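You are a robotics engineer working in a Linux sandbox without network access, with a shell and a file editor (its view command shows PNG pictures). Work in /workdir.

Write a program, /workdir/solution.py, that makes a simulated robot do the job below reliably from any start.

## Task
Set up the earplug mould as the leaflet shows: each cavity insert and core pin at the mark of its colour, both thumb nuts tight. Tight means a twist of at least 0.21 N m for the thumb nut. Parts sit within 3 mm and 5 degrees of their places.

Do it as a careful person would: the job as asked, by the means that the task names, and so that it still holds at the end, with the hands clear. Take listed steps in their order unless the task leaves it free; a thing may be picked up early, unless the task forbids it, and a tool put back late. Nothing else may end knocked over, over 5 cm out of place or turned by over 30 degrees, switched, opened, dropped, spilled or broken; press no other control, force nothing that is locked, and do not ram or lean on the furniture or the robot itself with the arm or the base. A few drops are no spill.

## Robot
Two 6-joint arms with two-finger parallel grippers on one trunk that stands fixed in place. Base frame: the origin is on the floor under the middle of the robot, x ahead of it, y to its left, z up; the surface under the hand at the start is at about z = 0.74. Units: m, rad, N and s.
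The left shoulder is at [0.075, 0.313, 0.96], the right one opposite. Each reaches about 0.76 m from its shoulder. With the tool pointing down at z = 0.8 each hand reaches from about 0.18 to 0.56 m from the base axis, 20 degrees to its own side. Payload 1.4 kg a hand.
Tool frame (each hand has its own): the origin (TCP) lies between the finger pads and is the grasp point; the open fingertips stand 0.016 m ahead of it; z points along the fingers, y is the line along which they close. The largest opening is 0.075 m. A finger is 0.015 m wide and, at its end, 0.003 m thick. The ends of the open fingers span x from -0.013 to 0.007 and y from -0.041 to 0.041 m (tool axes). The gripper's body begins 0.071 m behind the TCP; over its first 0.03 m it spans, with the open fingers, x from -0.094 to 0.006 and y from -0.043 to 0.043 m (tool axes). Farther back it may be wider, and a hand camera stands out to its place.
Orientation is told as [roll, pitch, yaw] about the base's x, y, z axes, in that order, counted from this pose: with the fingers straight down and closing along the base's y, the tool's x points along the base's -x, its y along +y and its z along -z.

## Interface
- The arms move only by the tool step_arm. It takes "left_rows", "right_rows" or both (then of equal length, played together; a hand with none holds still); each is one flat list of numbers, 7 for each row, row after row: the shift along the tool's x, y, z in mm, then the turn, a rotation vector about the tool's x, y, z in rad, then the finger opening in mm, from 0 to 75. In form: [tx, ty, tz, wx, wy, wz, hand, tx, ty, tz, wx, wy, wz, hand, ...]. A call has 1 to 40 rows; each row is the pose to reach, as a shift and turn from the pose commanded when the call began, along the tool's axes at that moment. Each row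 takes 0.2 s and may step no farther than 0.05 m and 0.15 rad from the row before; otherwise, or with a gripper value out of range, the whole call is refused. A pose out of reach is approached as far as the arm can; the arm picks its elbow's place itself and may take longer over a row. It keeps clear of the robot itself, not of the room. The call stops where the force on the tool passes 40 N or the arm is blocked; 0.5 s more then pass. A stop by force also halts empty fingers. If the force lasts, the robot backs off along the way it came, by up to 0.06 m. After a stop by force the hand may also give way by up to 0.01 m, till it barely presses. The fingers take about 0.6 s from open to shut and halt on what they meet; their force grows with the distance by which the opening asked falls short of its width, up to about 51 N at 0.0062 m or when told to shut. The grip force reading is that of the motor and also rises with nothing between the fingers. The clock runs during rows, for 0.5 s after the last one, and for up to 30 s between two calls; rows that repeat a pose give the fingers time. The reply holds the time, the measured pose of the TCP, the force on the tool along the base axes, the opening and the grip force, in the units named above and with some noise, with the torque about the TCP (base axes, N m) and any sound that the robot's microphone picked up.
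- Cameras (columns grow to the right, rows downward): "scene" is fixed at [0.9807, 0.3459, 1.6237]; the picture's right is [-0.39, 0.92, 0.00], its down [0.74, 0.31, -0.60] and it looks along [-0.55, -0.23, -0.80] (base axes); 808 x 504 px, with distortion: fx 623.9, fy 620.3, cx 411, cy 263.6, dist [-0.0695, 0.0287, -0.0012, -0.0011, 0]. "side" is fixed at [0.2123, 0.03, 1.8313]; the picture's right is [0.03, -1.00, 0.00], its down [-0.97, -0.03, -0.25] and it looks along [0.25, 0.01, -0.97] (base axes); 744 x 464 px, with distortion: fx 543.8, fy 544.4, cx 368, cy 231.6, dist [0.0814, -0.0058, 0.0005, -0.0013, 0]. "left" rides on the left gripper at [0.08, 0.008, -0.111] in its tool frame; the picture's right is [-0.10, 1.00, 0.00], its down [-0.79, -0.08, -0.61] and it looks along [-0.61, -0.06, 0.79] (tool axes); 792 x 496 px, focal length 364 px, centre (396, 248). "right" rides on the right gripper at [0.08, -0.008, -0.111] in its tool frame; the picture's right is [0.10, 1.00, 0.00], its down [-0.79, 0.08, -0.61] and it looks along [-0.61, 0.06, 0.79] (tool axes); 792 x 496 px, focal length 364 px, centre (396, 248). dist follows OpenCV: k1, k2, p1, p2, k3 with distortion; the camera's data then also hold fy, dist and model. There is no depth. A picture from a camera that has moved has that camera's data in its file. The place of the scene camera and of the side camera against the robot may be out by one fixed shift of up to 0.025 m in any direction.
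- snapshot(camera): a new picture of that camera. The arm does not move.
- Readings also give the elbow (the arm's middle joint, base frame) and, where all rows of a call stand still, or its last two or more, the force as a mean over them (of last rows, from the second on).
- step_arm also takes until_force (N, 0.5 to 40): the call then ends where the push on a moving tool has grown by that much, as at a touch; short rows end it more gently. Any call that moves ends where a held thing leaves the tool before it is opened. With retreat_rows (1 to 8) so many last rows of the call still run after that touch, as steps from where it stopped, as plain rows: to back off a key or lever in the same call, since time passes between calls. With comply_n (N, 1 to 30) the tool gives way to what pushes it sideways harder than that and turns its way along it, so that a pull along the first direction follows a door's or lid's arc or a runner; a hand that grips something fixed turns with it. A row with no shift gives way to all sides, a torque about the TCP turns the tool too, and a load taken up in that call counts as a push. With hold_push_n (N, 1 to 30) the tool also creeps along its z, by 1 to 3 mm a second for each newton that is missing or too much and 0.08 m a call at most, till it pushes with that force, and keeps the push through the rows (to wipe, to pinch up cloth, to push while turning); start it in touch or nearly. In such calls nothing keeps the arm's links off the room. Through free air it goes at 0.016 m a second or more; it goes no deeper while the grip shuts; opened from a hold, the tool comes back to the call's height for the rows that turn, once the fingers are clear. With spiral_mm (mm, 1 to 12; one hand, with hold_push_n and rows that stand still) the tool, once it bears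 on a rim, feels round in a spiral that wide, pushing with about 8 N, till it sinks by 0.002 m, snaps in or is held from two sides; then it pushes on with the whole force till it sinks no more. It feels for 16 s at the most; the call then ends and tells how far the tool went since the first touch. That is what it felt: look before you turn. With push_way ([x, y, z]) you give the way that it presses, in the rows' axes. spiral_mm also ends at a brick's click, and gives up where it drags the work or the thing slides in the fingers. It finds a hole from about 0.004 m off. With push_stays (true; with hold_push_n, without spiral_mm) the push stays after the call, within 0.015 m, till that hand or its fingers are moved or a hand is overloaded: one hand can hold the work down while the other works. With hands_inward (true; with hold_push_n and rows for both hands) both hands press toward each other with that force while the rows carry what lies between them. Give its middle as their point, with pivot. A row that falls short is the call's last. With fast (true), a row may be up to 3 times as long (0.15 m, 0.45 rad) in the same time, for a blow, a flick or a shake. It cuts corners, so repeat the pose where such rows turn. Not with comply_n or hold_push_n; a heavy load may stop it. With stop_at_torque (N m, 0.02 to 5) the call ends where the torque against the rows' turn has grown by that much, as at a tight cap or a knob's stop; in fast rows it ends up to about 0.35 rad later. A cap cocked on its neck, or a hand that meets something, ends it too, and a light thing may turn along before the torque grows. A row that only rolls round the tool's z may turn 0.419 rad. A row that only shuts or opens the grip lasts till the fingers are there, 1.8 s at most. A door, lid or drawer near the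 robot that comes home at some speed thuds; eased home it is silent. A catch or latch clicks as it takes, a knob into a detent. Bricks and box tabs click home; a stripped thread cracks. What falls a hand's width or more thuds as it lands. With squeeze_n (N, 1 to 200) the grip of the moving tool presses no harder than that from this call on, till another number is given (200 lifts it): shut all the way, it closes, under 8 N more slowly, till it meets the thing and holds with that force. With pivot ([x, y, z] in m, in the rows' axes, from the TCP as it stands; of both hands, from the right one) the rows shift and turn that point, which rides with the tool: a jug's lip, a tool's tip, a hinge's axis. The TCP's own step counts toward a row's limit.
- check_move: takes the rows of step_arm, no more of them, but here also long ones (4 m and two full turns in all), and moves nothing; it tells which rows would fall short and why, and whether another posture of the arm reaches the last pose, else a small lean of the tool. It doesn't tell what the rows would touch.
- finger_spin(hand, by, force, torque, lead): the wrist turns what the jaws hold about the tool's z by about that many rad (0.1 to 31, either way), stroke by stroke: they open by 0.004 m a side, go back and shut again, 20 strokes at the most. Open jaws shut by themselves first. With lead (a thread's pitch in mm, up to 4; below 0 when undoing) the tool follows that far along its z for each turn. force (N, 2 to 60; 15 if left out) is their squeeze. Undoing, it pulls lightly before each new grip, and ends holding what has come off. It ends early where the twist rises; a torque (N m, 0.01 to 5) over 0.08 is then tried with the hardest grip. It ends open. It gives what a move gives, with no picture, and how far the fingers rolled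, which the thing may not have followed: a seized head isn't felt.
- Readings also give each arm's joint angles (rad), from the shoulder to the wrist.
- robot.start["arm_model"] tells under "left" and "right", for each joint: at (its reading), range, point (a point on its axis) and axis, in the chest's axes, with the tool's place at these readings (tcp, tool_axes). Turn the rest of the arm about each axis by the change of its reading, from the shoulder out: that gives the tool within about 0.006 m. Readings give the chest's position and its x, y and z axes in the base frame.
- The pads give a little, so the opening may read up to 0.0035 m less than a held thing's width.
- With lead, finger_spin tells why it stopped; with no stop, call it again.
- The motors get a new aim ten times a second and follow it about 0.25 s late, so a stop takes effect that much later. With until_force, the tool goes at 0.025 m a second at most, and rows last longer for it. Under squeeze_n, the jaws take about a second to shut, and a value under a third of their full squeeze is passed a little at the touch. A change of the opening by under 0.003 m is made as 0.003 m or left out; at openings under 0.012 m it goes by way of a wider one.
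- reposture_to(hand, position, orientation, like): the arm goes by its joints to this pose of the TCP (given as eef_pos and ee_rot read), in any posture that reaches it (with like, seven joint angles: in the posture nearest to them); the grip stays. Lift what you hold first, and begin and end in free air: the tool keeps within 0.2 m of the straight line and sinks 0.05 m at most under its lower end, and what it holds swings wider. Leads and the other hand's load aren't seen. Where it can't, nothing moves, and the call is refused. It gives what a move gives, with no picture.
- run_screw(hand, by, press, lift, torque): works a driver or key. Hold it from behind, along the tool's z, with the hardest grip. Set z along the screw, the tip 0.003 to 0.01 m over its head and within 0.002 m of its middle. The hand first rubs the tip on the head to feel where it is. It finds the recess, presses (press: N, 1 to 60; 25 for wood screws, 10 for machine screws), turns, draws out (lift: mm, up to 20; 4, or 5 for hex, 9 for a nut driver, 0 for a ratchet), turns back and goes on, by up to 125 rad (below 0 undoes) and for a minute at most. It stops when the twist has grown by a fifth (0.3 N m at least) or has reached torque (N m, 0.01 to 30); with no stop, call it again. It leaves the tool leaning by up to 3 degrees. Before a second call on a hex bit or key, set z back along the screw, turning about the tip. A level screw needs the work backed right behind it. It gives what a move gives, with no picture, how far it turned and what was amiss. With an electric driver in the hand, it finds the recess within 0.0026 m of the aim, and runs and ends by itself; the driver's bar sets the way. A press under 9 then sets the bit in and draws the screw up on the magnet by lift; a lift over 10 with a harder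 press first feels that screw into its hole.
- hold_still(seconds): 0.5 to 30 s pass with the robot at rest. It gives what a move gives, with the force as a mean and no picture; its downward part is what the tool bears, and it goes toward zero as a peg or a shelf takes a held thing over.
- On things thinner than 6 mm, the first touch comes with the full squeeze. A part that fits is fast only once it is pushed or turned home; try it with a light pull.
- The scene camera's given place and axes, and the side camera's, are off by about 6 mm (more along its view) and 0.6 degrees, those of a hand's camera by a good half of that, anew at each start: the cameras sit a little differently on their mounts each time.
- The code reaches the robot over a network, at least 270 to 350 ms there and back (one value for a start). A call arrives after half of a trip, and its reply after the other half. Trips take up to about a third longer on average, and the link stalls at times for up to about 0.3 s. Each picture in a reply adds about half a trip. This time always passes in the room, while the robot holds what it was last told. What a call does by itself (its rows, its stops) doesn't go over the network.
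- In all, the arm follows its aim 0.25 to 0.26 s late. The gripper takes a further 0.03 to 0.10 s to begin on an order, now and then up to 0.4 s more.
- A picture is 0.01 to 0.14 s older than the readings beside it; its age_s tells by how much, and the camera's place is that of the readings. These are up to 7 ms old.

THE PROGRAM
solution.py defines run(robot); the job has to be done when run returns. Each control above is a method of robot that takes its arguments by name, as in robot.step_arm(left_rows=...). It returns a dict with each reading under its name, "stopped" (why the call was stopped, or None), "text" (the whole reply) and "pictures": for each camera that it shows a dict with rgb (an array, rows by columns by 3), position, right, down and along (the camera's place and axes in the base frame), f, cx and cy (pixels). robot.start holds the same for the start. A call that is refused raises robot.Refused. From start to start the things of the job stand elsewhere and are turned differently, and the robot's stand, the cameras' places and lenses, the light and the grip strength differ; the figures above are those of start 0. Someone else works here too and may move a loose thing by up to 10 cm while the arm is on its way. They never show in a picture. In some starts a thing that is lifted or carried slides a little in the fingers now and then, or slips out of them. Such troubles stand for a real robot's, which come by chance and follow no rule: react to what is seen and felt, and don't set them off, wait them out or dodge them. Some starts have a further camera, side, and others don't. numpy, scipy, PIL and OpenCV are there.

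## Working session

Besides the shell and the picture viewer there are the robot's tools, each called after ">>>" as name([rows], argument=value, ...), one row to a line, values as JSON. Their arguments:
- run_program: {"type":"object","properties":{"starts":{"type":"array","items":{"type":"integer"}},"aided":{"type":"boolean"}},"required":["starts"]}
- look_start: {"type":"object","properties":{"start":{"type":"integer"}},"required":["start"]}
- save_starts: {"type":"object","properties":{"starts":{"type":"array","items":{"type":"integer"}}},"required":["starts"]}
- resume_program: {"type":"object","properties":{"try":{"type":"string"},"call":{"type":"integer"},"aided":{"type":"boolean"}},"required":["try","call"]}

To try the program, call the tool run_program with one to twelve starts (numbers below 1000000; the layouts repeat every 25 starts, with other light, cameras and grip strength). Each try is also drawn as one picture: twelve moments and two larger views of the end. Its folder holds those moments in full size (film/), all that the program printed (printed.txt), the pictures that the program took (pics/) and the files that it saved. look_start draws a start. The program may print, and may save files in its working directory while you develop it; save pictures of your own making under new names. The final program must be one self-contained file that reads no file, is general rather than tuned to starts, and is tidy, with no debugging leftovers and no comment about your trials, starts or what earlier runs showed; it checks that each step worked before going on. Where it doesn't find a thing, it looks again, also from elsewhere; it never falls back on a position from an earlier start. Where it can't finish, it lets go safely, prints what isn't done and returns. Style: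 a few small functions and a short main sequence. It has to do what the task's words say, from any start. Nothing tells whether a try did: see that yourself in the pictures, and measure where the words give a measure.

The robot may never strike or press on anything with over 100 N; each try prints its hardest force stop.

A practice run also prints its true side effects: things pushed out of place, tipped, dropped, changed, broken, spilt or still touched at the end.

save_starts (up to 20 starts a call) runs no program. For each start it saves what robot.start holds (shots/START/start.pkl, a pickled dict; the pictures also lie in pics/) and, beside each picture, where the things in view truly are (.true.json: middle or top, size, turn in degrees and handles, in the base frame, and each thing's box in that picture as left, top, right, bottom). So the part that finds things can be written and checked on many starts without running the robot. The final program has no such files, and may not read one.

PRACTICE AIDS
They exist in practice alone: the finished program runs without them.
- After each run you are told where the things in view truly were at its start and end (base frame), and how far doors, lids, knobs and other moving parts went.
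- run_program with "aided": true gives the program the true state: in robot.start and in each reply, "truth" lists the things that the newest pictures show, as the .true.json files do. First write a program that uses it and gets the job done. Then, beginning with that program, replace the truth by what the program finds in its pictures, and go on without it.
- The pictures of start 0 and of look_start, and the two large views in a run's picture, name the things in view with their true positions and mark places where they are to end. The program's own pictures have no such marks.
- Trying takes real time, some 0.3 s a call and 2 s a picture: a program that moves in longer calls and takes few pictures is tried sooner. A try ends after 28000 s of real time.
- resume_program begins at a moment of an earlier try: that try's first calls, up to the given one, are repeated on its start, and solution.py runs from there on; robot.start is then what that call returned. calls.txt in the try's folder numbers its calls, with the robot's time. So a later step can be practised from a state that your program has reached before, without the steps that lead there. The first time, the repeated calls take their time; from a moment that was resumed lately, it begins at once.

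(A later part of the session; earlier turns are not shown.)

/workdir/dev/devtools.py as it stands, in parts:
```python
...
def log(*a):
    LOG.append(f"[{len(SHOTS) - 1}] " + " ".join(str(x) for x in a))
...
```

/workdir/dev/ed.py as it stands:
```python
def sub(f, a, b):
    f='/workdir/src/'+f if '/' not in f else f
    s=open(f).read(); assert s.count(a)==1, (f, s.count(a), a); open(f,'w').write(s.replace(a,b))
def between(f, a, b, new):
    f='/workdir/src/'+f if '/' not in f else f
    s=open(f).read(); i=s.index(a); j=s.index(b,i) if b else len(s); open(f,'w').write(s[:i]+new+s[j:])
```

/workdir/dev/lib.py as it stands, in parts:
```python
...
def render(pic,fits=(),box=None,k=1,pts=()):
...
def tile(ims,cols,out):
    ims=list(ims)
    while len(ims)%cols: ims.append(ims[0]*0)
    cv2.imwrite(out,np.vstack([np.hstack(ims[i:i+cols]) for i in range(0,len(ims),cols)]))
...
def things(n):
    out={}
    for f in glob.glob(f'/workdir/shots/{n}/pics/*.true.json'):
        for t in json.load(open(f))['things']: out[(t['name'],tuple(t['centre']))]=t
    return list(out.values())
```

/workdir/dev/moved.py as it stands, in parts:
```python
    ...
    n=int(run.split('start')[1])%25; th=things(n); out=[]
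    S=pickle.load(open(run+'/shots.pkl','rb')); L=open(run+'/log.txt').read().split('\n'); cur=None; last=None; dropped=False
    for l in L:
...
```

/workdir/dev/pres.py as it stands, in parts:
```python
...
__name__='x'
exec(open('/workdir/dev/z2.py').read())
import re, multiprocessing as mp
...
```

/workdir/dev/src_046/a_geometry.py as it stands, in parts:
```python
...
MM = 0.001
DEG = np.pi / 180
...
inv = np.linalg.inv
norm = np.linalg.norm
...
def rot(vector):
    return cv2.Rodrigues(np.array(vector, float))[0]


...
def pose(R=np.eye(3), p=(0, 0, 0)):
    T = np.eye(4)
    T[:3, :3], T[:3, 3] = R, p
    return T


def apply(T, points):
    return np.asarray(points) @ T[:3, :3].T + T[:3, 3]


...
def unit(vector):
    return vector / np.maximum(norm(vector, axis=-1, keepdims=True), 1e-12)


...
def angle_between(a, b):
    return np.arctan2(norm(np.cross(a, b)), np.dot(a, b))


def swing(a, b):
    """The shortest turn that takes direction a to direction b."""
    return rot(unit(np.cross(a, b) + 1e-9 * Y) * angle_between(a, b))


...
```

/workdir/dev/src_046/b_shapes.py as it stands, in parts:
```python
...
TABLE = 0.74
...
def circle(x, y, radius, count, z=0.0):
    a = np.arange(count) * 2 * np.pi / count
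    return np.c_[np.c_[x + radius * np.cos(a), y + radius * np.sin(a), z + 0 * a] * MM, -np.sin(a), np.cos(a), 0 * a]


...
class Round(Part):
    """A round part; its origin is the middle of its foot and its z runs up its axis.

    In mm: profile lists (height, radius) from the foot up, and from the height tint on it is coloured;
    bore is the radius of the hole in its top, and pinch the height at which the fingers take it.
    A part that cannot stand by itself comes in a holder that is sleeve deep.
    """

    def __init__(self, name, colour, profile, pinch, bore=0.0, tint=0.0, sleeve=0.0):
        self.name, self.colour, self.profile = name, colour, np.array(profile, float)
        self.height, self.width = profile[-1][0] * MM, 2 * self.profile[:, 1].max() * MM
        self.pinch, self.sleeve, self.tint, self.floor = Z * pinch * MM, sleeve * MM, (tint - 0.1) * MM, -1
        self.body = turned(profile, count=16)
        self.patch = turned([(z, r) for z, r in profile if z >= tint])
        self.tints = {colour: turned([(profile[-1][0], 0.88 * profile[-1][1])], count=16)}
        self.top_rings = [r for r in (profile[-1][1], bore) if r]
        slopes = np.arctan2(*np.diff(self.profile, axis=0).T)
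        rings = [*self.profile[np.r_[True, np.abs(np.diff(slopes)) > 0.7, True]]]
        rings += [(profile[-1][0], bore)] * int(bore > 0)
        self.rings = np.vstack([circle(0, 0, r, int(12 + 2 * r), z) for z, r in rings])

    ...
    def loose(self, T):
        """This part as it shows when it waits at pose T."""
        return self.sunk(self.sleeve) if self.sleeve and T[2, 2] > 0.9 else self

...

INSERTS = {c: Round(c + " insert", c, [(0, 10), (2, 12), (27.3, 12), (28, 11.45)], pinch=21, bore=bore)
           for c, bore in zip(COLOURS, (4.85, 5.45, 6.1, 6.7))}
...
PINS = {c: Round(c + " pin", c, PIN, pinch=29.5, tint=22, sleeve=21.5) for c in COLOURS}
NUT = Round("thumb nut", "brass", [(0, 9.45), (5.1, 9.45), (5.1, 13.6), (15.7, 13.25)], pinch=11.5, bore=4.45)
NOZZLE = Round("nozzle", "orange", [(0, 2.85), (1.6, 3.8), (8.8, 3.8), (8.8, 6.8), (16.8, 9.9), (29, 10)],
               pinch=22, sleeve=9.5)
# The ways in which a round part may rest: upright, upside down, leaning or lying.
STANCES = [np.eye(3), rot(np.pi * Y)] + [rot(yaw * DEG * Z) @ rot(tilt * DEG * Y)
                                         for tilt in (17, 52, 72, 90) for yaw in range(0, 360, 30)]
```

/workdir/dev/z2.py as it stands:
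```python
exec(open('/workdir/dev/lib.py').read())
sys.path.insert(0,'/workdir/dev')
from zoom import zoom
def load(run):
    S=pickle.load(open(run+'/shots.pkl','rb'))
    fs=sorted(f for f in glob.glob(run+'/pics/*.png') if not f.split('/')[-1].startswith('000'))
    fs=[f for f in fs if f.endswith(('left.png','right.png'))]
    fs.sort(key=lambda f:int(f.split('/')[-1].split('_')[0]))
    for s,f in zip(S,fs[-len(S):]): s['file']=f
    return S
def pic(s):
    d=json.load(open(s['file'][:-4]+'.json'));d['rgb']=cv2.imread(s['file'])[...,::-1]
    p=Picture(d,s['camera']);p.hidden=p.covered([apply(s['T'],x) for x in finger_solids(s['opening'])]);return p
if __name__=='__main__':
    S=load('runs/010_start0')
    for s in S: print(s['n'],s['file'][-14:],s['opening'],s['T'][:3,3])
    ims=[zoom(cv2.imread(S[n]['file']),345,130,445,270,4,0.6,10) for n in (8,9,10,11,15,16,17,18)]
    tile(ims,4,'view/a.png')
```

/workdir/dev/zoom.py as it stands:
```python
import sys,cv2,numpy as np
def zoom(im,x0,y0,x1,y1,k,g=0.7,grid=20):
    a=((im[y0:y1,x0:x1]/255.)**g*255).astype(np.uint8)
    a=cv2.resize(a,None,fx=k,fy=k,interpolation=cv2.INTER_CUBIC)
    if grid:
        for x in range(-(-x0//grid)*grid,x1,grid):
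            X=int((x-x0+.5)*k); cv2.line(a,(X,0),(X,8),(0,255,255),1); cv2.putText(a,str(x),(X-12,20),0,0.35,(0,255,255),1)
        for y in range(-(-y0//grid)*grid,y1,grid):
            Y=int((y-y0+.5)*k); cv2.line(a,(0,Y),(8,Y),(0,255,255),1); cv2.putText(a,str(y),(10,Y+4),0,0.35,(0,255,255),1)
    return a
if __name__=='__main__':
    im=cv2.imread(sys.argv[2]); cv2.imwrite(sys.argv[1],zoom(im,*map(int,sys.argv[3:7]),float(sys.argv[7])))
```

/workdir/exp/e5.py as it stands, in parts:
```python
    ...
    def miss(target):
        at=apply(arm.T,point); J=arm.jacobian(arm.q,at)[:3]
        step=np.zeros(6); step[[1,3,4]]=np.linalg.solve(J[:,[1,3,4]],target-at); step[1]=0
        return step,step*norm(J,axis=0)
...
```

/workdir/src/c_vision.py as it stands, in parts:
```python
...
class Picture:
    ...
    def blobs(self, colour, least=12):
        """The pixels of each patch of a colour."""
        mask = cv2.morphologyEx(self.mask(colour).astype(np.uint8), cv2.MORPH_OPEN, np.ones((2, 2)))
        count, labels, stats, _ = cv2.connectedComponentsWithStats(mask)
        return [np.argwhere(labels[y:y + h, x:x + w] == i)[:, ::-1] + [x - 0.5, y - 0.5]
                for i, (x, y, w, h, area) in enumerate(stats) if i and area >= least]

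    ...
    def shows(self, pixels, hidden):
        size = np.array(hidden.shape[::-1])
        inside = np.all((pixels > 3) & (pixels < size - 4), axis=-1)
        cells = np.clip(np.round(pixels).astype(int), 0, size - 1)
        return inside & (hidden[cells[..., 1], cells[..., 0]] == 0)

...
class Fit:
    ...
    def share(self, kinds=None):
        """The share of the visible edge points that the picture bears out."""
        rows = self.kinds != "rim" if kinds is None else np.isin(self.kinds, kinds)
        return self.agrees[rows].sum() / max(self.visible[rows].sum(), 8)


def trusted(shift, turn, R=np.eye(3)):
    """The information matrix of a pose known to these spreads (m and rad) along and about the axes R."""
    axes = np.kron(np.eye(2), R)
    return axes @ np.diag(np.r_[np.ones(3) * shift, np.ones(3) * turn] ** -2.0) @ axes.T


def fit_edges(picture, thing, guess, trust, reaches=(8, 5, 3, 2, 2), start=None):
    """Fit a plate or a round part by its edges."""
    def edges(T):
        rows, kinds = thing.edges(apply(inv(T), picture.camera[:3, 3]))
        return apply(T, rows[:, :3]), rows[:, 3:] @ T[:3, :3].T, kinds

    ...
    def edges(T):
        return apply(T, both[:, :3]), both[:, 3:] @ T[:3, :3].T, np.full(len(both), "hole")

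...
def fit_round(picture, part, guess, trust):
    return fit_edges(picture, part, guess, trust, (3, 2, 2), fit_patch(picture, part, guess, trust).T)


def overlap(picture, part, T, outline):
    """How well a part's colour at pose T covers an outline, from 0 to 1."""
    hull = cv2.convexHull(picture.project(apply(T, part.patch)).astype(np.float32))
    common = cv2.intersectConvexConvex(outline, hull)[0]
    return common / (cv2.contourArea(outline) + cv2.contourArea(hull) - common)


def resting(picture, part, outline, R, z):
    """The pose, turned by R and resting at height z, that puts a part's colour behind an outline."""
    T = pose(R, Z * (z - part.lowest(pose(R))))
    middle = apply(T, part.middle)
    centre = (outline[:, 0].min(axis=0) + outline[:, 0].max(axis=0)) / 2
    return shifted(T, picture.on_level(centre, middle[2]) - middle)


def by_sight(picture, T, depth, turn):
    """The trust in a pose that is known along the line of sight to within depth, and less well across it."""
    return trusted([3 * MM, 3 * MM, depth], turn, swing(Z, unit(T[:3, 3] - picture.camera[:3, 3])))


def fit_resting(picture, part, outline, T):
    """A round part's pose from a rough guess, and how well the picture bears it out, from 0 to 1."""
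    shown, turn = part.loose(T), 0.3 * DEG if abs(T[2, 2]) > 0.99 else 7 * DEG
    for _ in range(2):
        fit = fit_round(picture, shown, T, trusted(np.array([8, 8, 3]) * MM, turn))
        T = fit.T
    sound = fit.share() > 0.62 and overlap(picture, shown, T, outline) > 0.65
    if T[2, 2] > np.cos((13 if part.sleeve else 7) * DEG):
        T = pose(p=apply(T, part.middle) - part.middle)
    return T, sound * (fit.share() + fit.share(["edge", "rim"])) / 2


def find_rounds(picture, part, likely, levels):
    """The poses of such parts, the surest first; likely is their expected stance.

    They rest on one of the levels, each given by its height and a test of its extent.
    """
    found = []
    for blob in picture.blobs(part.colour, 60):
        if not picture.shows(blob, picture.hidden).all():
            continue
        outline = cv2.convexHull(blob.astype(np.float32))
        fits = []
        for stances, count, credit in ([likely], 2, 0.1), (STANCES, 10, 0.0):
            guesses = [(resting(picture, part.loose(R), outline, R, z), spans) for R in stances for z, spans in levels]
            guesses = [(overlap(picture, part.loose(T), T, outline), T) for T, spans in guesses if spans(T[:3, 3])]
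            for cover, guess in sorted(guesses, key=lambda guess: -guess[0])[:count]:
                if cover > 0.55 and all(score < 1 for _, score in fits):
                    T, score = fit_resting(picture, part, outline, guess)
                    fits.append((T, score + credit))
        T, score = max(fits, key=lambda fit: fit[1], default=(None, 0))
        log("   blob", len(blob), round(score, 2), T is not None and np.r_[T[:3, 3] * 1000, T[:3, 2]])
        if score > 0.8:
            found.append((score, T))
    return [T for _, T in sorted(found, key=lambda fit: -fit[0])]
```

View /workdir/view/a.png

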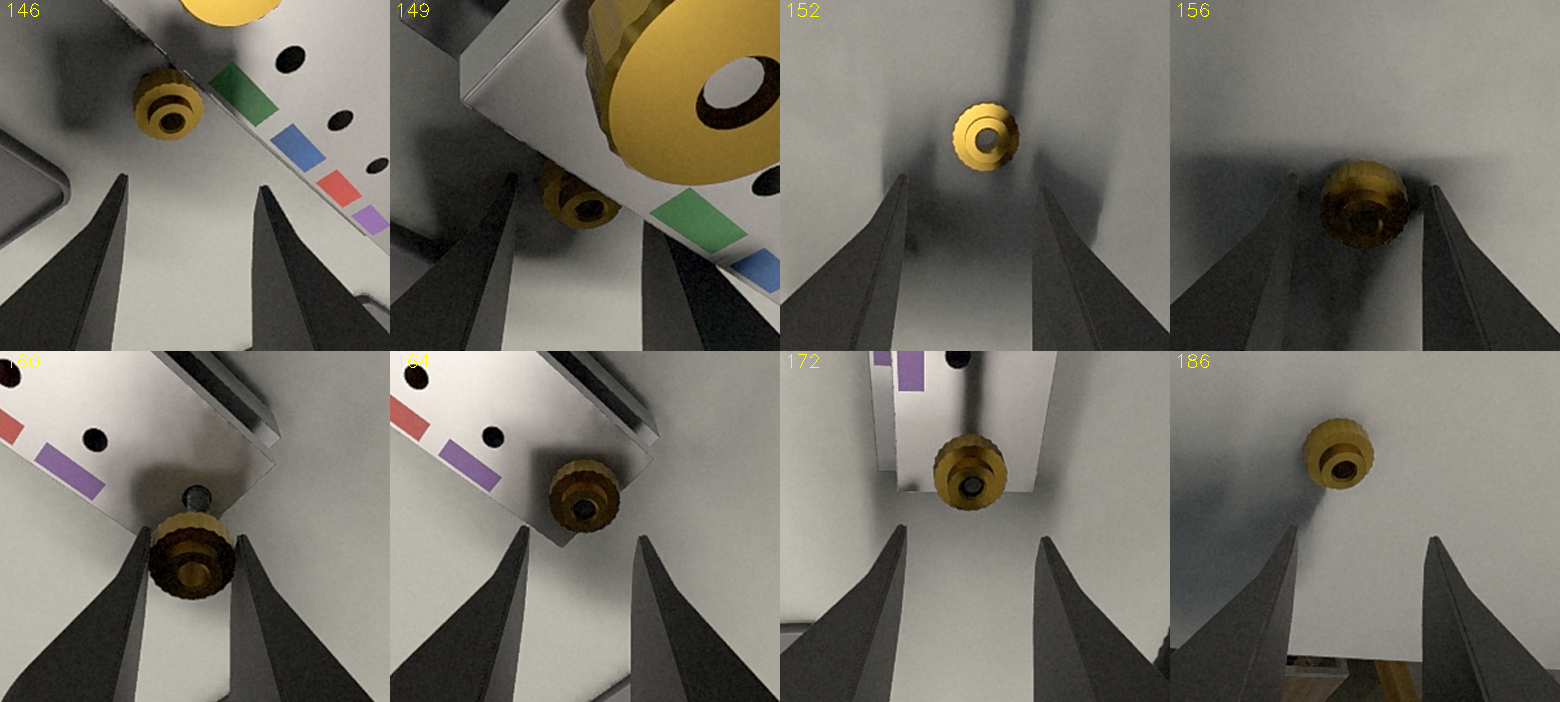

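```bash
cd /workdir; cat > dev/flip.py <<'EOF'
__name__='x'
exec(open('/workdir/dev/z2.py').read())
import re
def table(run,ns,part,levels=((TABLE+0.004,on_bench),)):
    S=load('runs/'+run)
    for n in ns:
        p=pic(S[n])
        for blob in p.blobs(part.colour,400):
            if not p.shows(blob,p.hidden).all() or len(blob)>6000: continue
            outline=cv2.convexHull(blob.astype(np.float32)); out=[]
            for name,stances in (('up',STANCES[:1]),('flip',STANCES[1:2]),('tilt',STANCES[2:])):
                g=[(resting(p,part.loose(R),outline,R,z),s) for R in stances for z,s in levels]
                g=sorted([(overlap(p,part.loose(T),T,outline),T) for T,s in g if s(T[:3,3])],key=lambda x:-x[0])[:10]
                best=(0,0,0,0,0)
                for cover,T in g:
                    if cover<0.55: continue
                    T,score=fit_resting(p,part,outline,T)
                    f=fit_edges(p,part.loose(T),T,trusted(1*MM,1*DEG),(2,2))
                    best=max(best,(round(score,2),round(cover,2),int(f.agrees.sum()),int(f.visible.sum()),round(T[2,2],2)))
                out.append(f"{name} {' '.join(str(x) for x in best)}")
            print(run[4:],n,len(blob),' | '.join(out))
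if len(sys.argv)>1:
    NUT.rings=np.vstack([NUT.rings,circle(0,0,float(sys.argv[1]),20,0)])
table('049_start59',[145,146,152,153,180,185,186,197,198],NUT)
for run in ('048_start49','048_start52','048_start57'):
    ns=[int(l[1:l.index(']')]) for l in open('runs/'+run+'/log.txt') if 'plan thumb' in l]
    table(run,sorted(set(ns+[n+1 for n in ns])),NUT)
EOF
python3 dev/flip.py
```

```text
start59 145 1277 up 0.0 0.78 34 87 1.0 | flip 0.0 0.76 32 117 -1.0 | tilt 0.66 0.77 56 88 0.87
start59 145 876 up 0.7 0.82 62 88 1.0 | flip 0.9 0.86 106 118 -1.0 | tilt 0.9 0.85 80 90 0.86
start59 146 2017 up 0.75 0.84 68 88 1.0 | flip 0.73 0.75 86 115 -1.0 | tilt 0.8 0.82 70 88 1.0
start59 152 1989 up 0.88 0.94 76 86 1.0 | flip 0.84 0.94 93 108 -1.0 | tilt 0.92 0.88 71 80 0.99
start59 153 1839 up 0.78 0.86 67 87 1.0 | flip 0.73 0.85 86 116 -1.0 | tilt 0.86 0.84 61 87 1.0
start59 180 2526 up 0.63 0.8 65 98 1.0 | flip 0.73 0.73 82 108 -1.0 | tilt 0.8 0.79 69 94 0.99
start59 185 1092 up 0.69 0.82 61 88 1.0 | flip 0.86 0.87 100 118 -1.0 | tilt 0.89 0.86 76 88 0.86
start59 185 723 up 0.0 0.77 41 89 1.0 | flip 0.0 0.75 37 117 -1.0 | tilt 0.67 0.77 62 88 0.98
start59 186 2082 up 0.63 0.83 53 88 1.0 | flip 0.7 0.76 89 115 -1.0 | tilt 0.8 0.81 57 88 1.0
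start59 197 1029 up 0.66 0.8 56 88 1.0 | flip 0.89 0.85 102 118 -1.0 | tilt 0.85 0.85 77 90 0.85
start59 197 706 up 0.0 0.8 40 89 1.0 | flip 0.0 0.77 38 117 -1.0 | tilt 0.0 0.85 41 88 0.39
start59 198 1737 up 0.86 0.86 67 77 1.0 | flip 0.71 0.87 56 82 -1.0 | tilt 0.91 0.81 69 79 1.0
start49 95 622 up 0.89 0.81 79 89 1.0 | flip 0.62 0.8 74 116 -1.0 | tilt 0.9 0.85 81 89 1.0
start49 95 562 up 0.98 0.8 92 93 1.0 | flip 0.65 0.82 74 117 -1.0 | tilt 0.99 0.83 91 93 1.0
start49 96 2711 up 0.85 0.89 74 88 1.0 | flip 0.0 0.82 66 115 -1.0 | tilt 0.93 0.86 76 88 1.0
start49 122 1120 up 0.0 0.73 50 96 1.0 | flip 0.0 0.76 53 111 -1.0 | tilt 0.65 0.81 59 96 0.61
start49 122 603 up 0.93 0.82 83 89 1.0 | flip 0.66 0.81 75 116 -1.0 | tilt 0.9 0.83 83 89 1.0
start49 123 2399 up 0.86 0.9 79 88 1.0 | flip 0.0 0.85 72 115 -1.0 | tilt 0.93 0.89 78 88 1.0
start52 92 612 up 0.66 0.8 66 89 1.0 | flip 0.0 0.8 63 116 -1.0 | tilt 0.89 0.81 85 95 0.96
start52 92 531 up 0.98 0.84 87 89 1.0 | flip 0.64 0.8 74 116 -1.0 | tilt 0.99 0.85 86 89 1.0
start52 93 2561 up 0.86 0.92 75 87 1.0 | flip 0.0 0.82 62 115 -1.0 | tilt 0.93 0.88 75 87 1.0
start52 119 1525 up 0.0 0.76 34 88 1.0 | flip 0.0 0.75 29 118 -1.0 | tilt 0.65 0.79 57 88 0.85
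start52 119 634 up 0.64 0.8 60 89 1.0 | flip 0.0 0.81 66 116 -1.0 | tilt 0.9 0.82 87 96 0.96
start52 120 2394 up 0.0 0.87 52 88 1.0 | flip 0.0 0.81 57 115 -1.0 | tilt 0.9 0.85 76 87 0.96
start57 90 846 up 0.81 0.81 71 88 1.0 | flip 0.63 0.81 75 117 -1.0 | tilt 0.83 0.84 70 88 1.0
start57 90 614 up 0.94 0.86 84 89 1.0 | flip 0.62 0.81 72 116 -1.0 | tilt 1.0 0.86 87 89 1.0
start57 91 2838 up 0.9 0.91 78 87 1.0 | flip 0.0 0.84 58 115 -1.0 | tilt 0.93 0.88 78 87 1.0
start57 118 1574 up 0.0 0.73 36 95 1.0 | flip 0.0 0.77 45 114 -1.0 | tilt 0.0 0.84 41 89 0.51
start57 118 861 up 0.77 0.79 67 88 1.0 | flip 0.66 0.82 77 117 -1.0 | tilt 0.89 0.82 74 88 1.0
start57 119 2593 up 0.88 0.88 78 88 1.0 | flip 0.74 0.8 85 116 -1.0 | tilt 0.95 0.83 72 88 1.0
```

```bash
cd /workdir; cat > dev/flip2.py <<'EOF'
__name__='x'
exec(open('/workdir/dev/z2.py').read())
S=load('runs/049_start59'); ims=[]
for n in (146,152,186,180):
    p=pic(S[n]); blob=max((b for b in p.blobs('brass',400) if len(b)<3000 and p.shows(b,p.hidden).all()),key=len)
    outline=cv2.convexHull(blob.astype(np.float32))
    T=resting(p,NUT,outline,STANCES[1],TABLE+0.002); T,s=fit_resting(p,NUT,outline,T); print(T[:3,3],s)
    c=blob.mean(axis=0).astype(int); box=(c[0]-40,c[1]-40,c[0]+40,c[1]+40)
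    e=NUT.edges(apply(inv(T),p.camera[:3,3]))[0]
    ims.append((render(p,(),box,5),render(p,(),box,5,[apply(T,e[:,:3])])))
tile([a for a,b in ims]+[b for a,b in ims],4,'view/a.png')
EOF
python3 dev/flip2.py
```

```text
[ 0.36  -0.095  0.755] 0.7217391304347827
[ 0.288 -0.345  0.756] 0.8348623853211009
[ 0.298 -0.406  0.754] 0.7217391304347827
[ 0.298 -0.405  0.755] 0.7314814814814815
```

View /workdir/view/a.png

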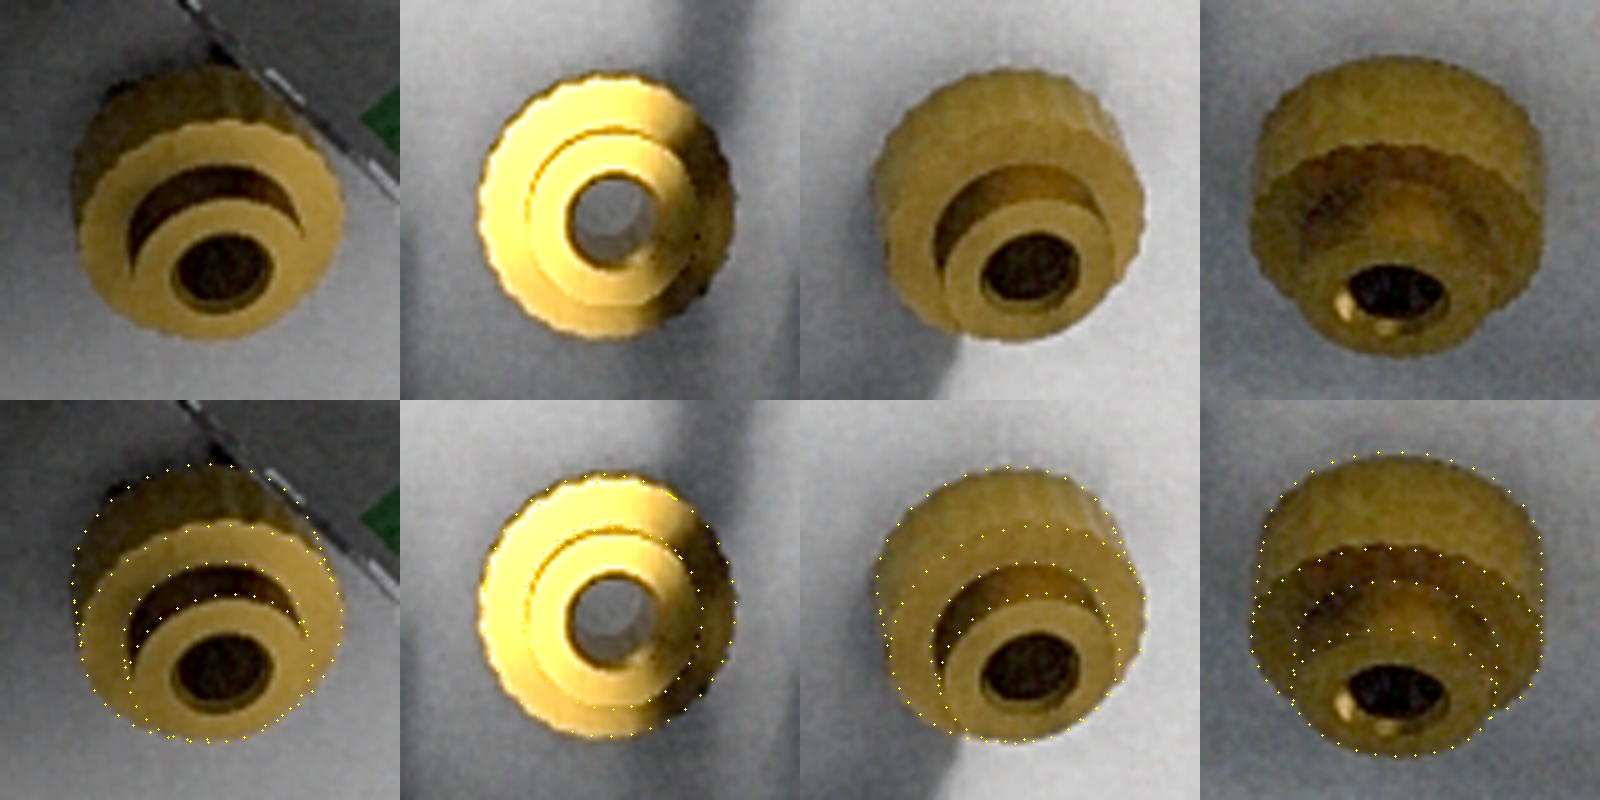

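```bash
cd /workdir; cat > dev/flip3.py <<'EOF'
__name__='x'
exec(open('/workdir/dev/z2.py').read())
S=load('runs/049_start59'); data=[]
for n in (146,152,153,186,180,185,197):
    p=pic(S[n]); blob=max((b for b in p.blobs('brass',400) if len(b)<3000 and p.shows(b,p.hidden).all() and (n!=145 or len(b)<1000)),key=len)
    data.append((p,cv2.convexHull(blob.astype(np.float32))))
def ev(r0,r1,h,b):
    N=Round("thumb nut","brass",[(0,r0),(h,r1),(h,13.6),(15.7,13.25)],pinch=11.5,bore=4.45)
    if b: N.rings=np.vstack([N.rings,circle(0,0,b,20,0)])
    return np.array([fit_resting(p,N,o,resting(p,N,o,STANCES[1],TABLE+0.004))[1] for p,o in data])
for r in (8.5,8.75,9.0,9.2,9.45):
    for h in (4.5,5.1,5.7):
        s=ev(r,r,h,0); print(r,h,s.round(2),s.mean().round(3))
for b in (4,4.2,4.45,4.7,5):
    s=ev(9,9,5.1,b); print(b,s.round(2),s.mean().round(3))
EOF
python3 dev/flip3.py
```

```text
8.5 4.5 [0.76 0.82 0.89 0.   0.72 0.78 0.82] 0.683
8.5 5.1 [0.8  0.84 0.88 0.71 0.7  0.84 0.84] 0.801
8.5 5.7 [0.84 0.88 0.88 0.84 0.76 0.85 0.87] 0.848
8.75 4.5 [0.76 0.88 0.86 0.   0.79 0.84 0.83] 0.707
8.75 5.1 [0.86 0.91 0.92 0.89 0.72 0.84 0.87] 0.858
8.75 5.7 [0.89 0.91 0.91 0.93 0.93 0.85 0.88] 0.9
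9.0 4.5 [0.71 0.91 0.82 0.71 0.77 0.85 0.84] 0.801
9.0 5.1 [0.86 0.93 0.91 0.87 0.75 0.85 0.87] 0.862
9.0 5.7 [0.88 0.94 0.92 0.89 0.94 0.86 0.9 ] 0.906
9.2 4.5 [0.69 0.87 0.84 0.72 0.77 0.86 0.85] 0.801
9.2 5.1 [0.85 0.92 0.81 0.83 0.73 0.86 0.89] 0.841
9.2 5.7 [0.89 0.92 0.82 0.88 0.92 0.86 0.92] 0.888
9.45 4.5 [0.67 0.84 0.74 0.67 0.63 0.8  0.82] 0.738
9.45 5.1 [0.73 0.84 0.73 0.7  0.73 0.86 0.89] 0.784
9.45 5.7 [0.82 0.82 0.66 0.8  0.82 0.83 0.87] 0.805
4 [0.8  0.92 0.89 0.81 0.72 0.79 0.8 ] 0.818
4.2 [0.84 0.93 0.9  0.85 0.71 0.78 0.81] 0.831
4.45 [0.85 0.81 0.89 0.82 0.67 0.82 0.84] 0.815
4.7 [0.8  0.84 0.85 0.8  0.71 0.86 0.88] 0.818
5 [0.86 0.9  0.77 0.83 0.73 0.86 0.86] 0.829
```

```bash
cd /workdir; cat > dev/flip4.py <<'EOF'
__name__='x'
exec(open('/workdir/dev/z2.py').read())
import re
S=load('runs/049_start59'); data=[]
for n in (146,152,153,186,180,185,197):
    p=pic(S[n]); blob=max((b for b in p.blobs('brass',400) if len(b)<3000 and p.shows(b,p.hidden).all()),key=len)
    data.append((p,cv2.convexHull(blob.astype(np.float32))))
near=[];held=[]
for run in ('048_start49','048_start52','048_start57','048_start48','048_start53'):
    S=load('runs/'+run)
    for l in open('runs/'+run+'/log.txt'):
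        n=int(l[1:l.index(']')])
        if 'near thumb' in l:
            v=[float(x) for x in re.findall(r'-?\d+\.\d*',l.split('nut')[1])]
            near.append((pic(S[n]),pose(swing(Z,unit(np.array(v[3:6]))),np.array(v[:3])/1000)))
    for s,t in zip(S,S[1:]):
        if s['held']=='thumb nut' and t['held']=='thumb nut' and s['T'][2,3]>0.835: held.append((pic(s),s['T']@t['grasp']))
def ev(prof):
    N=Round("thumb nut","brass",prof,pinch=11.5,bore=4.45)
    a=np.array([fit_resting(p,N,o,resting(p,N,o,STANCES[1],TABLE+0.004))[1] for p,o in data])
    out=[a.mean(),a.min()]
    for D in near,held:
        F=[(fit_edges(p,N,T,by_sight(p,T,4*MM,0.5*DEG),(3,2,2)),T,p) for p,T in D]
        out+=[np.mean([f.share() for f,T,p in F]),np.mean([np.abs(f.miss[f.agrees]).mean() for f,T,p in F]),np.mean([(f.T-T)[2,3]*1000 for f,T,p in F])]
    print(prof,np.round(out,3))
print(len(near),len(held))
ev([(0, 9.45), (5.1, 9.45), (5.1, 13.6), (15.7, 13.25)])
for r,h,k0,H,k1 in ((9,5.7,13.6,15.7,13.25),(9,6,13.6,15.7,13.25),(9,6,13.6,16,13.25),(9,6,13.4,16,13.4),(9,6,13.3,16,13.3),(9,5.8,13.5,15.8,13.3),(9,6,13.5,16,13.3),(9,6.3,13.5,16,13.3)):
    ev([(0,r),(h,r),(h,k0),(H,k1)])
EOF
python3 dev/flip4.py; python3 - <<'EOF'
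exec(open('/workdir/dev/lib.py').read())
print([t['size'] for t in things(0) if 'nut' in t['name']])
EOF
```

```text
30 25
[(0, 9.45), (5.1, 9.45), (5.1, 13.6), (15.7, 13.25)] [0.784 0.704 0.866 0.27  0.108 0.945 0.201 0.043]
[(0, 9), (5.7, 9), (5.7, 13.6), (15.7, 13.25)] [0.906 0.863 0.871 0.331 0.898 0.949 0.245 0.884]
[(0, 9), (6, 9), (6, 13.6), (15.7, 13.25)] [0.906 0.88  0.847 0.34  1.146 0.918 0.283 1.326]
[(0, 9), (6, 9), (6, 13.6), (16, 13.25)] [0.905 0.867 0.865 0.326 0.561 0.937 0.246 0.599]
[(0, 9), (6, 9), (6, 13.4), (16, 13.4)] [0.882 0.844 0.787 0.343 0.06  0.854 0.336 0.772]
[(0, 9), (6, 9), (6, 13.3), (16, 13.3)] [0.866 0.812 0.792 0.341 0.679 0.861 0.324 1.174]
[(0, 9), (5.8, 9), (5.8, 13.5), (15.8, 13.3)] [0.907 0.873 0.824 0.342 0.785 0.924 0.284 0.947]
[(0, 9), (6, 9), (6, 13.5), (16, 13.3)] [0.899 0.858 0.822 0.339 0.559 0.919 0.286 0.74 ]
[(0, 9), (6.3, 9), (6.3, 13.5), (16, 13.3)] [0.906 0.873 0.804 0.351 0.731 0.863 0.315 1.06 ]
[[0.028, 0.028, 0.016], [0.028, 0.028, 0.016]]
```

```bash
cd /workdir; sed -i '/^for r,h,k0/,$d' dev/flip4.py; cat >> dev/flip4.py <<'EOF'
for prof in ([(0,9),(5.7,9),(5.7,13.7),(16,13.3)],[(0,9),(5.7,9),(5.7,13.7),(16.2,13.3)],[(0,9),(5.6,9),(5.6,13.6),(16.2,13.25)],[(0,9),(5.5,9),(5.5,13.7),(16,13.3)],[(0,9.1),(5.5,9.1),(5.5,13.6),(16,13.25)],[(0,9),(5.8,9),(5.8,13.8),(16,13.4)],[(0,9),(5.6,9),(5.6,13.75),(16,13.35)]):
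    ev(prof)
EOF
python3 dev/flip4.py
```

```text
30 25
[(0, 9.45), (5.1, 9.45), (5.1, 13.6), (15.7, 13.25)] [0.784 0.704 0.866 0.27  0.108 0.945 0.201 0.043]
[(0, 9), (5.7, 9), (5.7, 13.7), (16, 13.3)] [ 0.9    0.846  0.877  0.29  -0.297  0.959  0.209 -0.298]
[(0, 9), (5.7, 9), (5.7, 13.7), (16.2, 13.3)] [ 0.893  0.843  0.875  0.272 -0.784  0.956  0.195 -0.801]
[(0, 9), (5.6, 9), (5.6, 13.6), (16.2, 13.25)] [ 0.885  0.815  0.869  0.269 -0.422  0.95   0.193 -0.504]
[(0, 9), (5.5, 9), (5.5, 13.7), (16, 13.3)] [ 0.89   0.824  0.875  0.272 -0.59   0.957  0.2   -0.563]
[(0, 9.1), (5.5, 9.1), (5.5, 13.6), (16, 13.25)] [ 0.867  0.815  0.869  0.278 -0.1    0.953  0.199 -0.151]
[(0, 9), (5.8, 9), (5.8, 13.8), (16, 13.4)] [ 0.91   0.855  0.879  0.305 -0.869  0.957  0.234 -0.738]
[(0, 9), (5.6, 9), (5.6, 13.75), (16, 13.35)] [ 0.898  0.846  0.877  0.284 -0.797  0.96   0.209 -0.732]
```

```bash
cd /workdir; python3 - <<'EOF'
exec(open('/workdir/dev/ed.py').read())
sub('b_shapes.py','[(0, 9.45), (5.1, 9.45), (5.1, 13.6), (15.7, 13.25)], pinch=11.5','[(0, 9), (5.7, 9), (5.7, 13.65), (16, 13.3)], pinch=11.5')
EOF
python3 dev/flip.py | grep -v "up 0.0 .* flip 0.0"
```

```text
start59 145 876 up 0.74 0.81 65 88 1.0 | flip 0.87 0.86 101 117 -1.0 | tilt 0.9 0.87 80 89 0.86
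start59 146 2017 up 0.72 0.83 67 88 1.0 | flip 0.89 0.74 105 114 -1.0 | tilt 0.81 0.83 66 88 1.0
start59 152 1989 up 0.87 0.93 74 86 1.0 | flip 0.94 0.94 102 109 -1.0 | tilt 0.92 0.91 73 86 1.0
start59 153 1839 up 0.82 0.85 75 87 1.0 | flip 0.92 0.84 109 116 -1.0 | tilt 0.88 0.83 67 79 0.93
start59 180 2526 up 0.0 0.79 61 97 1.0 | flip 0.87 0.73 94 108 -1.0 | tilt 0.8 0.8 77 95 0.99
start59 185 1092 up 0.73 0.82 64 88 1.0 | flip 0.86 0.86 99 118 -1.0 | tilt 0.88 0.85 78 89 0.86
start59 186 2082 up 0.69 0.83 62 88 1.0 | flip 0.91 0.75 103 113 -1.0 | tilt 0.81 0.8 62 88 1.0
start59 197 1029 up 0.67 0.8 58 88 1.0 | flip 0.91 0.85 106 118 -1.0 | tilt 0.87 0.85 80 90 0.85
start59 198 1737 up 0.84 0.86 65 77 1.0 | flip 0.8 0.87 65 81 -1.0 | tilt 0.91 0.8 64 76 1.0
start49 95 622 up 0.92 0.81 80 89 1.0 | flip 0.66 0.8 77 116 -1.0 | tilt 0.91 0.85 83 89 1.0
start49 95 562 up 0.99 0.8 89 89 1.0 | flip 0.67 0.82 74 114 -1.0 | tilt 1.0 0.86 88 89 1.0
start49 96 2711 up 0.9 0.89 79 88 1.0 | flip 0.0 0.82 66 115 -1.0 | tilt 0.94 0.9 79 88 1.0
start49 122 603 up 0.94 0.82 84 89 1.0 | flip 0.64 0.81 75 116 -1.0 | tilt 0.91 0.83 86 89 1.0
start49 123 2399 up 0.88 0.89 78 88 1.0 | flip 0.0 0.84 64 115 -1.0 | tilt 0.93 0.87 79 88 1.0
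start52 92 612 up 0.67 0.8 60 89 1.0 | flip 0.0 0.8 67 116 -1.0 | tilt 0.96 0.81 76 91 0.97
start52 92 531 up 0.98 0.84 87 89 1.0 | flip 0.64 0.8 78 116 -1.0 | tilt 0.99 0.88 86 89 1.0
start52 93 2561 up 0.87 0.92 76 87 1.0 | flip 0.0 0.81 75 116 -1.0 | tilt 0.91 0.87 75 87 1.0
start52 119 634 up 0.64 0.8 55 89 1.0 | flip 0.0 0.81 70 116 -1.0 | tilt 0.9 0.82 79 91 0.97
start57 90 846 up 0.78 0.8 70 88 1.0 | flip 0.65 0.8 77 118 -1.0 | tilt 0.81 0.86 70 88 0.91
start57 90 614 up 0.94 0.86 85 89 1.0 | flip 0.0 0.8 72 116 -1.0 | tilt 1.0 0.92 89 89 1.0
start57 91 2838 up 0.89 0.91 78 87 1.0 | flip 0.0 0.84 68 115 -1.0 | tilt 0.91 0.89 78 87 1.0
start57 118 861 up 0.85 0.78 77 88 1.0 | flip 0.65 0.82 75 118 -1.0 | tilt 0.9 0.81 84 88 1.0
start57 119 2593 up 0.77 0.87 75 88 1.0 | flip 0.7 0.79 83 116 -1.0 | tilt 0.94 0.87 72 88 1.0
```

```bash
cd /workdir; cat > /tmp/e.py <<'EOF'
exec(open('/workdir/dev/ed.py').read())
between('c_vision.py','def fit_resting(',None,'''def fit_resting(picture, part, outline, T):
    """A round part's pose from a rough guess, with the share and the number of its edge points that are seen."""
    shown, turn = part.loose(T), 0.3 * DEG if abs(T[2, 2]) > 0.99 else 7 * DEG
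    for _ in range(2):
        fit = fit_round(picture, shown, T, trusted(np.array([8, 8, 3]) * MM, turn))
        T = fit.T
    sound = fit.share() > 0.62 and overlap(picture, shown, T, outline) > 0.65
    if T[2, 2] > np.cos((13 if part.sleeve else 7) * DEG):
        T = pose(p=apply(T, part.middle) - part.middle)
    return T, sound * (fit.share() + fit.share(["edge", "rim"])) / 2, fit.agrees.sum()


def find_rounds(picture, part, likely, levels):
    """The poses of such parts, the surest first; likely is their expected stance.

    They rest on one of the levels, each given by its height and a test of its extent.
    """
    found = []
    for blob in picture.blobs(part.colour, 60):
        if not picture.shows(blob, picture.hidden).all():
            continue
        outline, fits = cv2.convexHull(blob.astype(np.float32)), []
        for stances, count, credit in ([likely], 2, 0.1), ([UPSIDE_DOWN], 2, 0.0), (STANCES, 10, 0.0):
            guesses = [(resting(picture, part.loose(R), outline, R, z), spans) for R in stances for z, spans in levels]
            guesses = [(overlap(picture, part.loose(T), T, outline), T) for T, spans in guesses if spans(T[:3, 3])]
            for cover, guess in sorted(guesses, key=lambda guess: -guess[0])[:count]:
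                if cover > 0.55:
                    T, share, points = fit_resting(picture, part, outline, guess)
                    fits.append((share + credit + 0.004 * points, share + credit, T))
        merit, score, T = max(fits, key=lambda fit: fit[0], default=(0, 0, None))
        log("   blob", len(blob), round(score, 2), T is not None and np.r_[T[:3, 3] * 1000, T[:3, 2]])
        if score > 0.8:
            found.append((merit, T))
    return [T for _, T in sorted(found, key=lambda fit: -fit[0])]
''')
between('b_shapes.py','# The ways in which a round',None,'''# The ways in which a round part may rest: upside down, upright, leaning or lying.
UPSIDE_DOWN = rot(np.pi * Y)
STANCES = [np.eye(3)] + [rot(yaw * DEG * Z) @ rot(tilt * DEG * Y)
                         for tilt in (17, 52, 72, 90) for yaw in range(0, 360, 30)]
''')
EOF
python3 /tmp/e.py
cat > dev/fr2.py <<'EOF'
# replay find_rounds on the pictures of plans; compare with the logged results
__name__='x'
exec(open('/workdir/dev/z2.py').read())
import re
PARTS={p.name:p for p in [*INSERTS.values(),*PINS.values(),NUT,NOZZLE]}
bad=tot=0;t0=time.time()
for run in sorted(sum((glob.glob(f'runs/{p}*') for p in sys.argv[1:]),[])):
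    S=load(run); L=open(run+'/log.txt').read().split('\n')
    for i,l in enumerate(L):
        m=re.match(r'\[(\d+)\]   plan ([a-z ]+) \[(.*?)\] \[(.*?)\]',l)
        if not m: continue
        n=int(m.group(1)); part=PARTS[m.group(2)]; p0=np.array(m.group(3).split(),float)/1000; a0=unit(np.array(m.group(4).split(),float))
        nxt=next((x for x in L[i:] if ' near ' in x),None)
        if nxt is None: continue
        v=np.array(re.findall(r'-?\d+\.\d*',nxt.split('[',2)[2]),float); p1,a1=v[:3]/1000,unit(v[3:6])
        likely=np.eye(3)
        for k in (n,n+1):
            F=find_rounds(pic(S[k]),part,likely,[(TABLE+0.004,on_bench)]); F=[T for T in F if norm(apply(T,part.middle)[:2]-p0[:2])<0.03]; tot+=1
            if not F or angle_between(F[0][:3,2],a1)>10*DEG: bad+=1; print(run[5:],k,part.name,'far' if k==n else 'near',F and F[0][:3,2].round(2),'was',a0.round(2),a1.round(2))
            if F: likely=F[0][:3,:3]
print(bad,tot,(time.time()-t0)/tot)
EOF
export OMP_NUM_THREADS=1 OPENBLAS_NUM_THREADS=1; python3 dev/fr2.py 048_start4 048_start50 > /tmp/o1 & python3 dev/fr2.py 049_start59 048_start52 048_start57 > /tmp/o2; wait; cat /tmp/o1 /tmp/o2
```

```text
048_start48 202 nozzle far [-0.86 -0.39  0.32] was [-0.86 -0.39  0.32] [0.01 0.   1.  ]
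048_start49 68 purple insert near [] was [0. 0. 1.] [-0.   -0.01  1.  ]
048_start50 29 green insert near [] was [0. 0. 1.] [-0. -0.  1.]
3 94 0.30738839950967345
048_start52 201 nozzle far [-0.88 -0.13  0.45] was [0. 0. 1.] [-0.  0.  1.]
048_start57 19 green insert near [] was [0. 0. 1.] [ 0.   -0.01  1.  ]
048_start57 162 blue pin near [] was [0. 0. 1.] [ 0. -0.  1.]
048_start57 176 red pin near [] was [0. 0. 1.] [ 0. -0.  1.]
049_start59 145 thumb nut far [ 0. -0. -1.] was [-0.24 -0.46  0.86] [-0.31 -0.46  0.83]
049_start59 146 thumb nut near [ 0. -0. -1.] was [-0.24 -0.46  0.86] [-0.31 -0.46  0.83]
049_start59 152 thumb nut far [ 0.  0. -1.] was [0. 0. 1.] [-0.01  0.    1.  ]
049_start59 153 thumb nut near [-0.  0. -1.] was [0. 0. 1.] [-0.01  0.    1.  ]
049_start59 170 thumb nut far [] was [-0.02 -0.51  0.86] [ 0.15 -0.62  0.77]
049_start59 171 thumb nut near [] was [-0.02 -0.51  0.86] [ 0.15 -0.62  0.77]
049_start59 171 thumb nut far [] was [ 0.01 -0.73  0.69] [ 0.15 -0.62  0.77]
049_start59 172 thumb nut near [] was [ 0.01 -0.73  0.69] [ 0.15 -0.62  0.77]
049_start59 172 thumb nut far [] was [ 0.06 -0.53  0.85] [ 0.15 -0.62  0.77]
049_start59 173 thumb nut near [] was [ 0.06 -0.53  0.85] [ 0.15 -0.62  0.77]
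049_start59 185 thumb nut far [ 0. -0. -1.] was [-0.4   0.33  0.86] [-0.48  0.43  0.76]
049_start59 186 thumb nut near [-0. -0. -1.] was [-0.4   0.33  0.86] [-0.48  0.43  0.76]
049_start59 197 thumb nut far [-0. -0. -1.] was [-0.  0. -1.] [0.14 0.5  0.86]
049_start59 198 thumb nut near [0. 0. 1.] was [-0.  0. -1.] [0.14 0.5  0.86]
049_start59 198 thumb nut far [0. 0. 1.] was [0. 0. 1.] [0.14 0.5  0.86]
049_start59 199 thumb nut near [-0.  0. -1.] was [0. 0. 1.] [0.14 0.5  0.86]
049_start59 199 thumb nut far [-0.  0. -1.] was [-0.02  0.36  0.93] [0.14 0.5  0.86]
049_start59 200 thumb nut near [-0.  0. -1.] was [-0.02  0.36  0.93] [0.14 0.5  0.86]
049_start59 218 thumb nut far [0. 0. 1.] was [0. 0. 1.] [0.14 0.5  0.86]
049_start59 219 thumb nut near [-0. -0. -1.] was [0. 0. 1.] [0.14 0.5  0.86]
049_start59 219 thumb nut far [-0. -0. -1.] was [0.11 0.33 0.94] [0.14 0.5  0.86]
049_start59 220 thumb nut near [-0.   -0.01 -1.  ] was [0.11 0.33 0.94] [0.14 0.5  0.86]
049_start59 220 thumb nut far [-0. -0. -1.] was [0. 0. 1.] [0.14 0.5  0.86]
049_start59 221 thumb nut near [-0. -0. -1.] was [0. 0. 1.] [0.14 0.5  0.86]
049_start59 222 thumb nut far [-0.  0. -1.] was [-0.  0. -1.] [0.14 0.5  0.86]
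049_start59 223 thumb nut near [0. 0. 1.] was [-0.  0. -1.] [0.14 0.5  0.86]
049_start59 223 thumb nut far [0. 0. 1.] was [0. 0. 1.] [0.14 0.5  0.86]
049_start59 224 thumb nut near [-0. -0. -1.] was [0. 0. 1.] [0.14 0.5  0.86]
049_start59 224 thumb nut far [-0. -0. -1.] was [0.12 0.35 0.93] [0.14 0.5  0.86]
049_start59 225 thumb nut near [-0.   -0.01 -1.  ] was [0.12 0.35 0.93] [0.14 0.5  0.86]
049_start59 242 thumb nut far [] was [-0.04 -0.48  0.88] [-0.04 -0.57  0.82]
049_start59 243 thumb nut near [] was [-0.04 -0.48  0.88] [-0.04 -0.57  0.82]
36 96 0.2898571814099948
```

```bash
cd /workdir; cat > /tmp/e.py <<'EOF'
exec(open('/workdir/dev/ed.py').read())
sub('b_shapes.py','''    bore is the radius of the hole in its top, and pinch the height at which the fingers take it.
''','''    bores lists (height, radius) of the holes in its ends, and pinch is the height at which the fingers take it.
''')
sub('b_shapes.py','pinch, bore=0.0, tint','pinch, bores=(), tint')
sub('b_shapes.py','''[r for r in (profile[-1][1], bore) if r]''','''[r for z, r in (profile[-1], *bores) if z]''')
sub('b_shapes.py','''        rings = [*self.profile[np.r_[True, np.abs(np.diff(slopes)) > 0.7, True]]]
        rings += [(profile[-1][0], bore)] * int(bore > 0)
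''','''        rings = [*self.profile[np.r_[True, np.abs(np.diff(slopes)) > 0.7, True]], *bores]
''')
sub('b_shapes.py','pinch=21, bore=bore)','pinch=21, bores=[(28, bore)])')
sub('b_shapes.py','pinch=11.5, bore=4.45)','pinch=11.5,\n            bores=[(0, 4.3), (16, 4.45)])')
EOF
python3 /tmp/e.py; export OMP_NUM_THREADS=1 OPENBLAS_NUM_THREADS=1; python3 dev/fr2.py 048_start51 048_start53 048_start55 048_start56 > /tmp/o1 & python3 dev/fr2.py 049_start59 | grep -v "\-1\.  *\] was" > /tmp/o2; wait; cat /tmp/o1 /tmp/o2; grep -A3 "plan blue pin\|plan red pin" runs/048_start57/log.txt | cut -c1-130
```

```text
0 88 0.33282375877553766
049_start59 146 thumb nut near [ 0.  0. -1.] was [-0.24 -0.46  0.86] [-0.31 -0.46  0.83]
049_start59 152 thumb nut far [ 0.  0. -1.] was [0. 0. 1.] [-0.01  0.    1.  ]
049_start59 153 thumb nut near [-0.  0. -1.] was [0. 0. 1.] [-0.01  0.    1.  ]
049_start59 170 thumb nut far [] was [-0.02 -0.51  0.86] [ 0.15 -0.62  0.77]
049_start59 171 thumb nut near [] was [-0.02 -0.51  0.86] [ 0.15 -0.62  0.77]
049_start59 171 thumb nut far [] was [ 0.01 -0.73  0.69] [ 0.15 -0.62  0.77]
049_start59 172 thumb nut near [] was [ 0.01 -0.73  0.69] [ 0.15 -0.62  0.77]
049_start59 172 thumb nut far [] was [ 0.06 -0.53  0.85] [ 0.15 -0.62  0.77]
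049_start59 173 thumb nut near [] was [ 0.06 -0.53  0.85] [ 0.15 -0.62  0.77]
049_start59 185 thumb nut far [] was [-0.4   0.33  0.86] [-0.48  0.43  0.76]
049_start59 186 thumb nut near [] was [-0.4   0.33  0.86] [-0.48  0.43  0.76]
049_start59 197 thumb nut far [-0. -0. -1.] was [-0.  0. -1.] [0.14 0.5  0.86]
049_start59 198 thumb nut near [0. 0. 1.] was [-0.  0. -1.] [0.14 0.5  0.86]
049_start59 198 thumb nut far [0. 0. 1.] was [0. 0. 1.] [0.14 0.5  0.86]
049_start59 199 thumb nut near [-0. -0. -1.] was [0. 0. 1.] [0.14 0.5  0.86]
049_start59 199 thumb nut far [-0. -0. -1.] was [-0.02  0.36  0.93] [0.14 0.5  0.86]
049_start59 200 thumb nut near [-0. -0. -1.] was [-0.02  0.36  0.93] [0.14 0.5  0.86]
049_start59 218 thumb nut far [0. 0. 1.] was [0. 0. 1.] [0.14 0.5  0.86]
049_start59 219 thumb nut near [-0. -0. -1.] was [0. 0. 1.] [0.14 0.5  0.86]
049_start59 219 thumb nut far [-0. -0. -1.] was [0.11 0.33 0.94] [0.14 0.5  0.86]
049_start59 222 thumb nut far [-0.  0. -1.] was [-0.  0. -1.] [0.14 0.5  0.86]
049_start59 223 thumb nut near [0. 0. 1.] was [-0.  0. -1.] [0.14 0.5  0.86]
049_start59 223 thumb nut far [0. 0. 1.] was [0. 0. 1.] [0.14 0.5  0.86]
049_start59 224 thumb nut near [-0. -0. -1.] was [0. 0. 1.] [0.14 0.5  0.86]
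049_start59 224 thumb nut far [-0. -0. -1.] was [0.12 0.35 0.93] [0.14 0.5  0.86]
049_start59 242 thumb nut far [] was [-0.04 -0.48  0.88] [-0.04 -0.57  0.82]
049_start59 243 thumb nut near [] was [-0.04 -0.48  0.88] [-0.04 -0.57  0.82]
31 48 0.31779546042283374
[161]   plan blue pin [551.37 183.41 743.89] [0. 0. 1.] clear 37.1 turn 0 slant 25 [ 0.41 -0.1  -0.91]
[162]    blob 1542 0.81 [544.76 183.83 747.79   0.     0.     1.  ]
[162]    blob 92 0 False
[163]   near blue pin [550.08 182.07 743.76] [ 0. -0.  1.] 0.84
--
[175]   plan red pin [596.79 265.19 741.85] [0. 0. 1.] clear 13.1 turn 0 slant 25 [ 0.42 -0.03 -0.91]
[176]    blob 1649 0.77 [587.53 264.83 745.48   0.     0.     1.  ]
[176]    blob 127 0 False
[176]    blob 249 0 False
--
[177]   plan red pin [599.97 264.23 741.46] [0. 0. 1.] clear 14.7 turn 0 slant 25 [ 0.42 -0.03 -0.91]
[178]    blob 1713 0.98 [590.69 262.83 742.45   0.     0.     1.  ]
[178]    blob 255 0 False
[178]    blob 87 0 False
```

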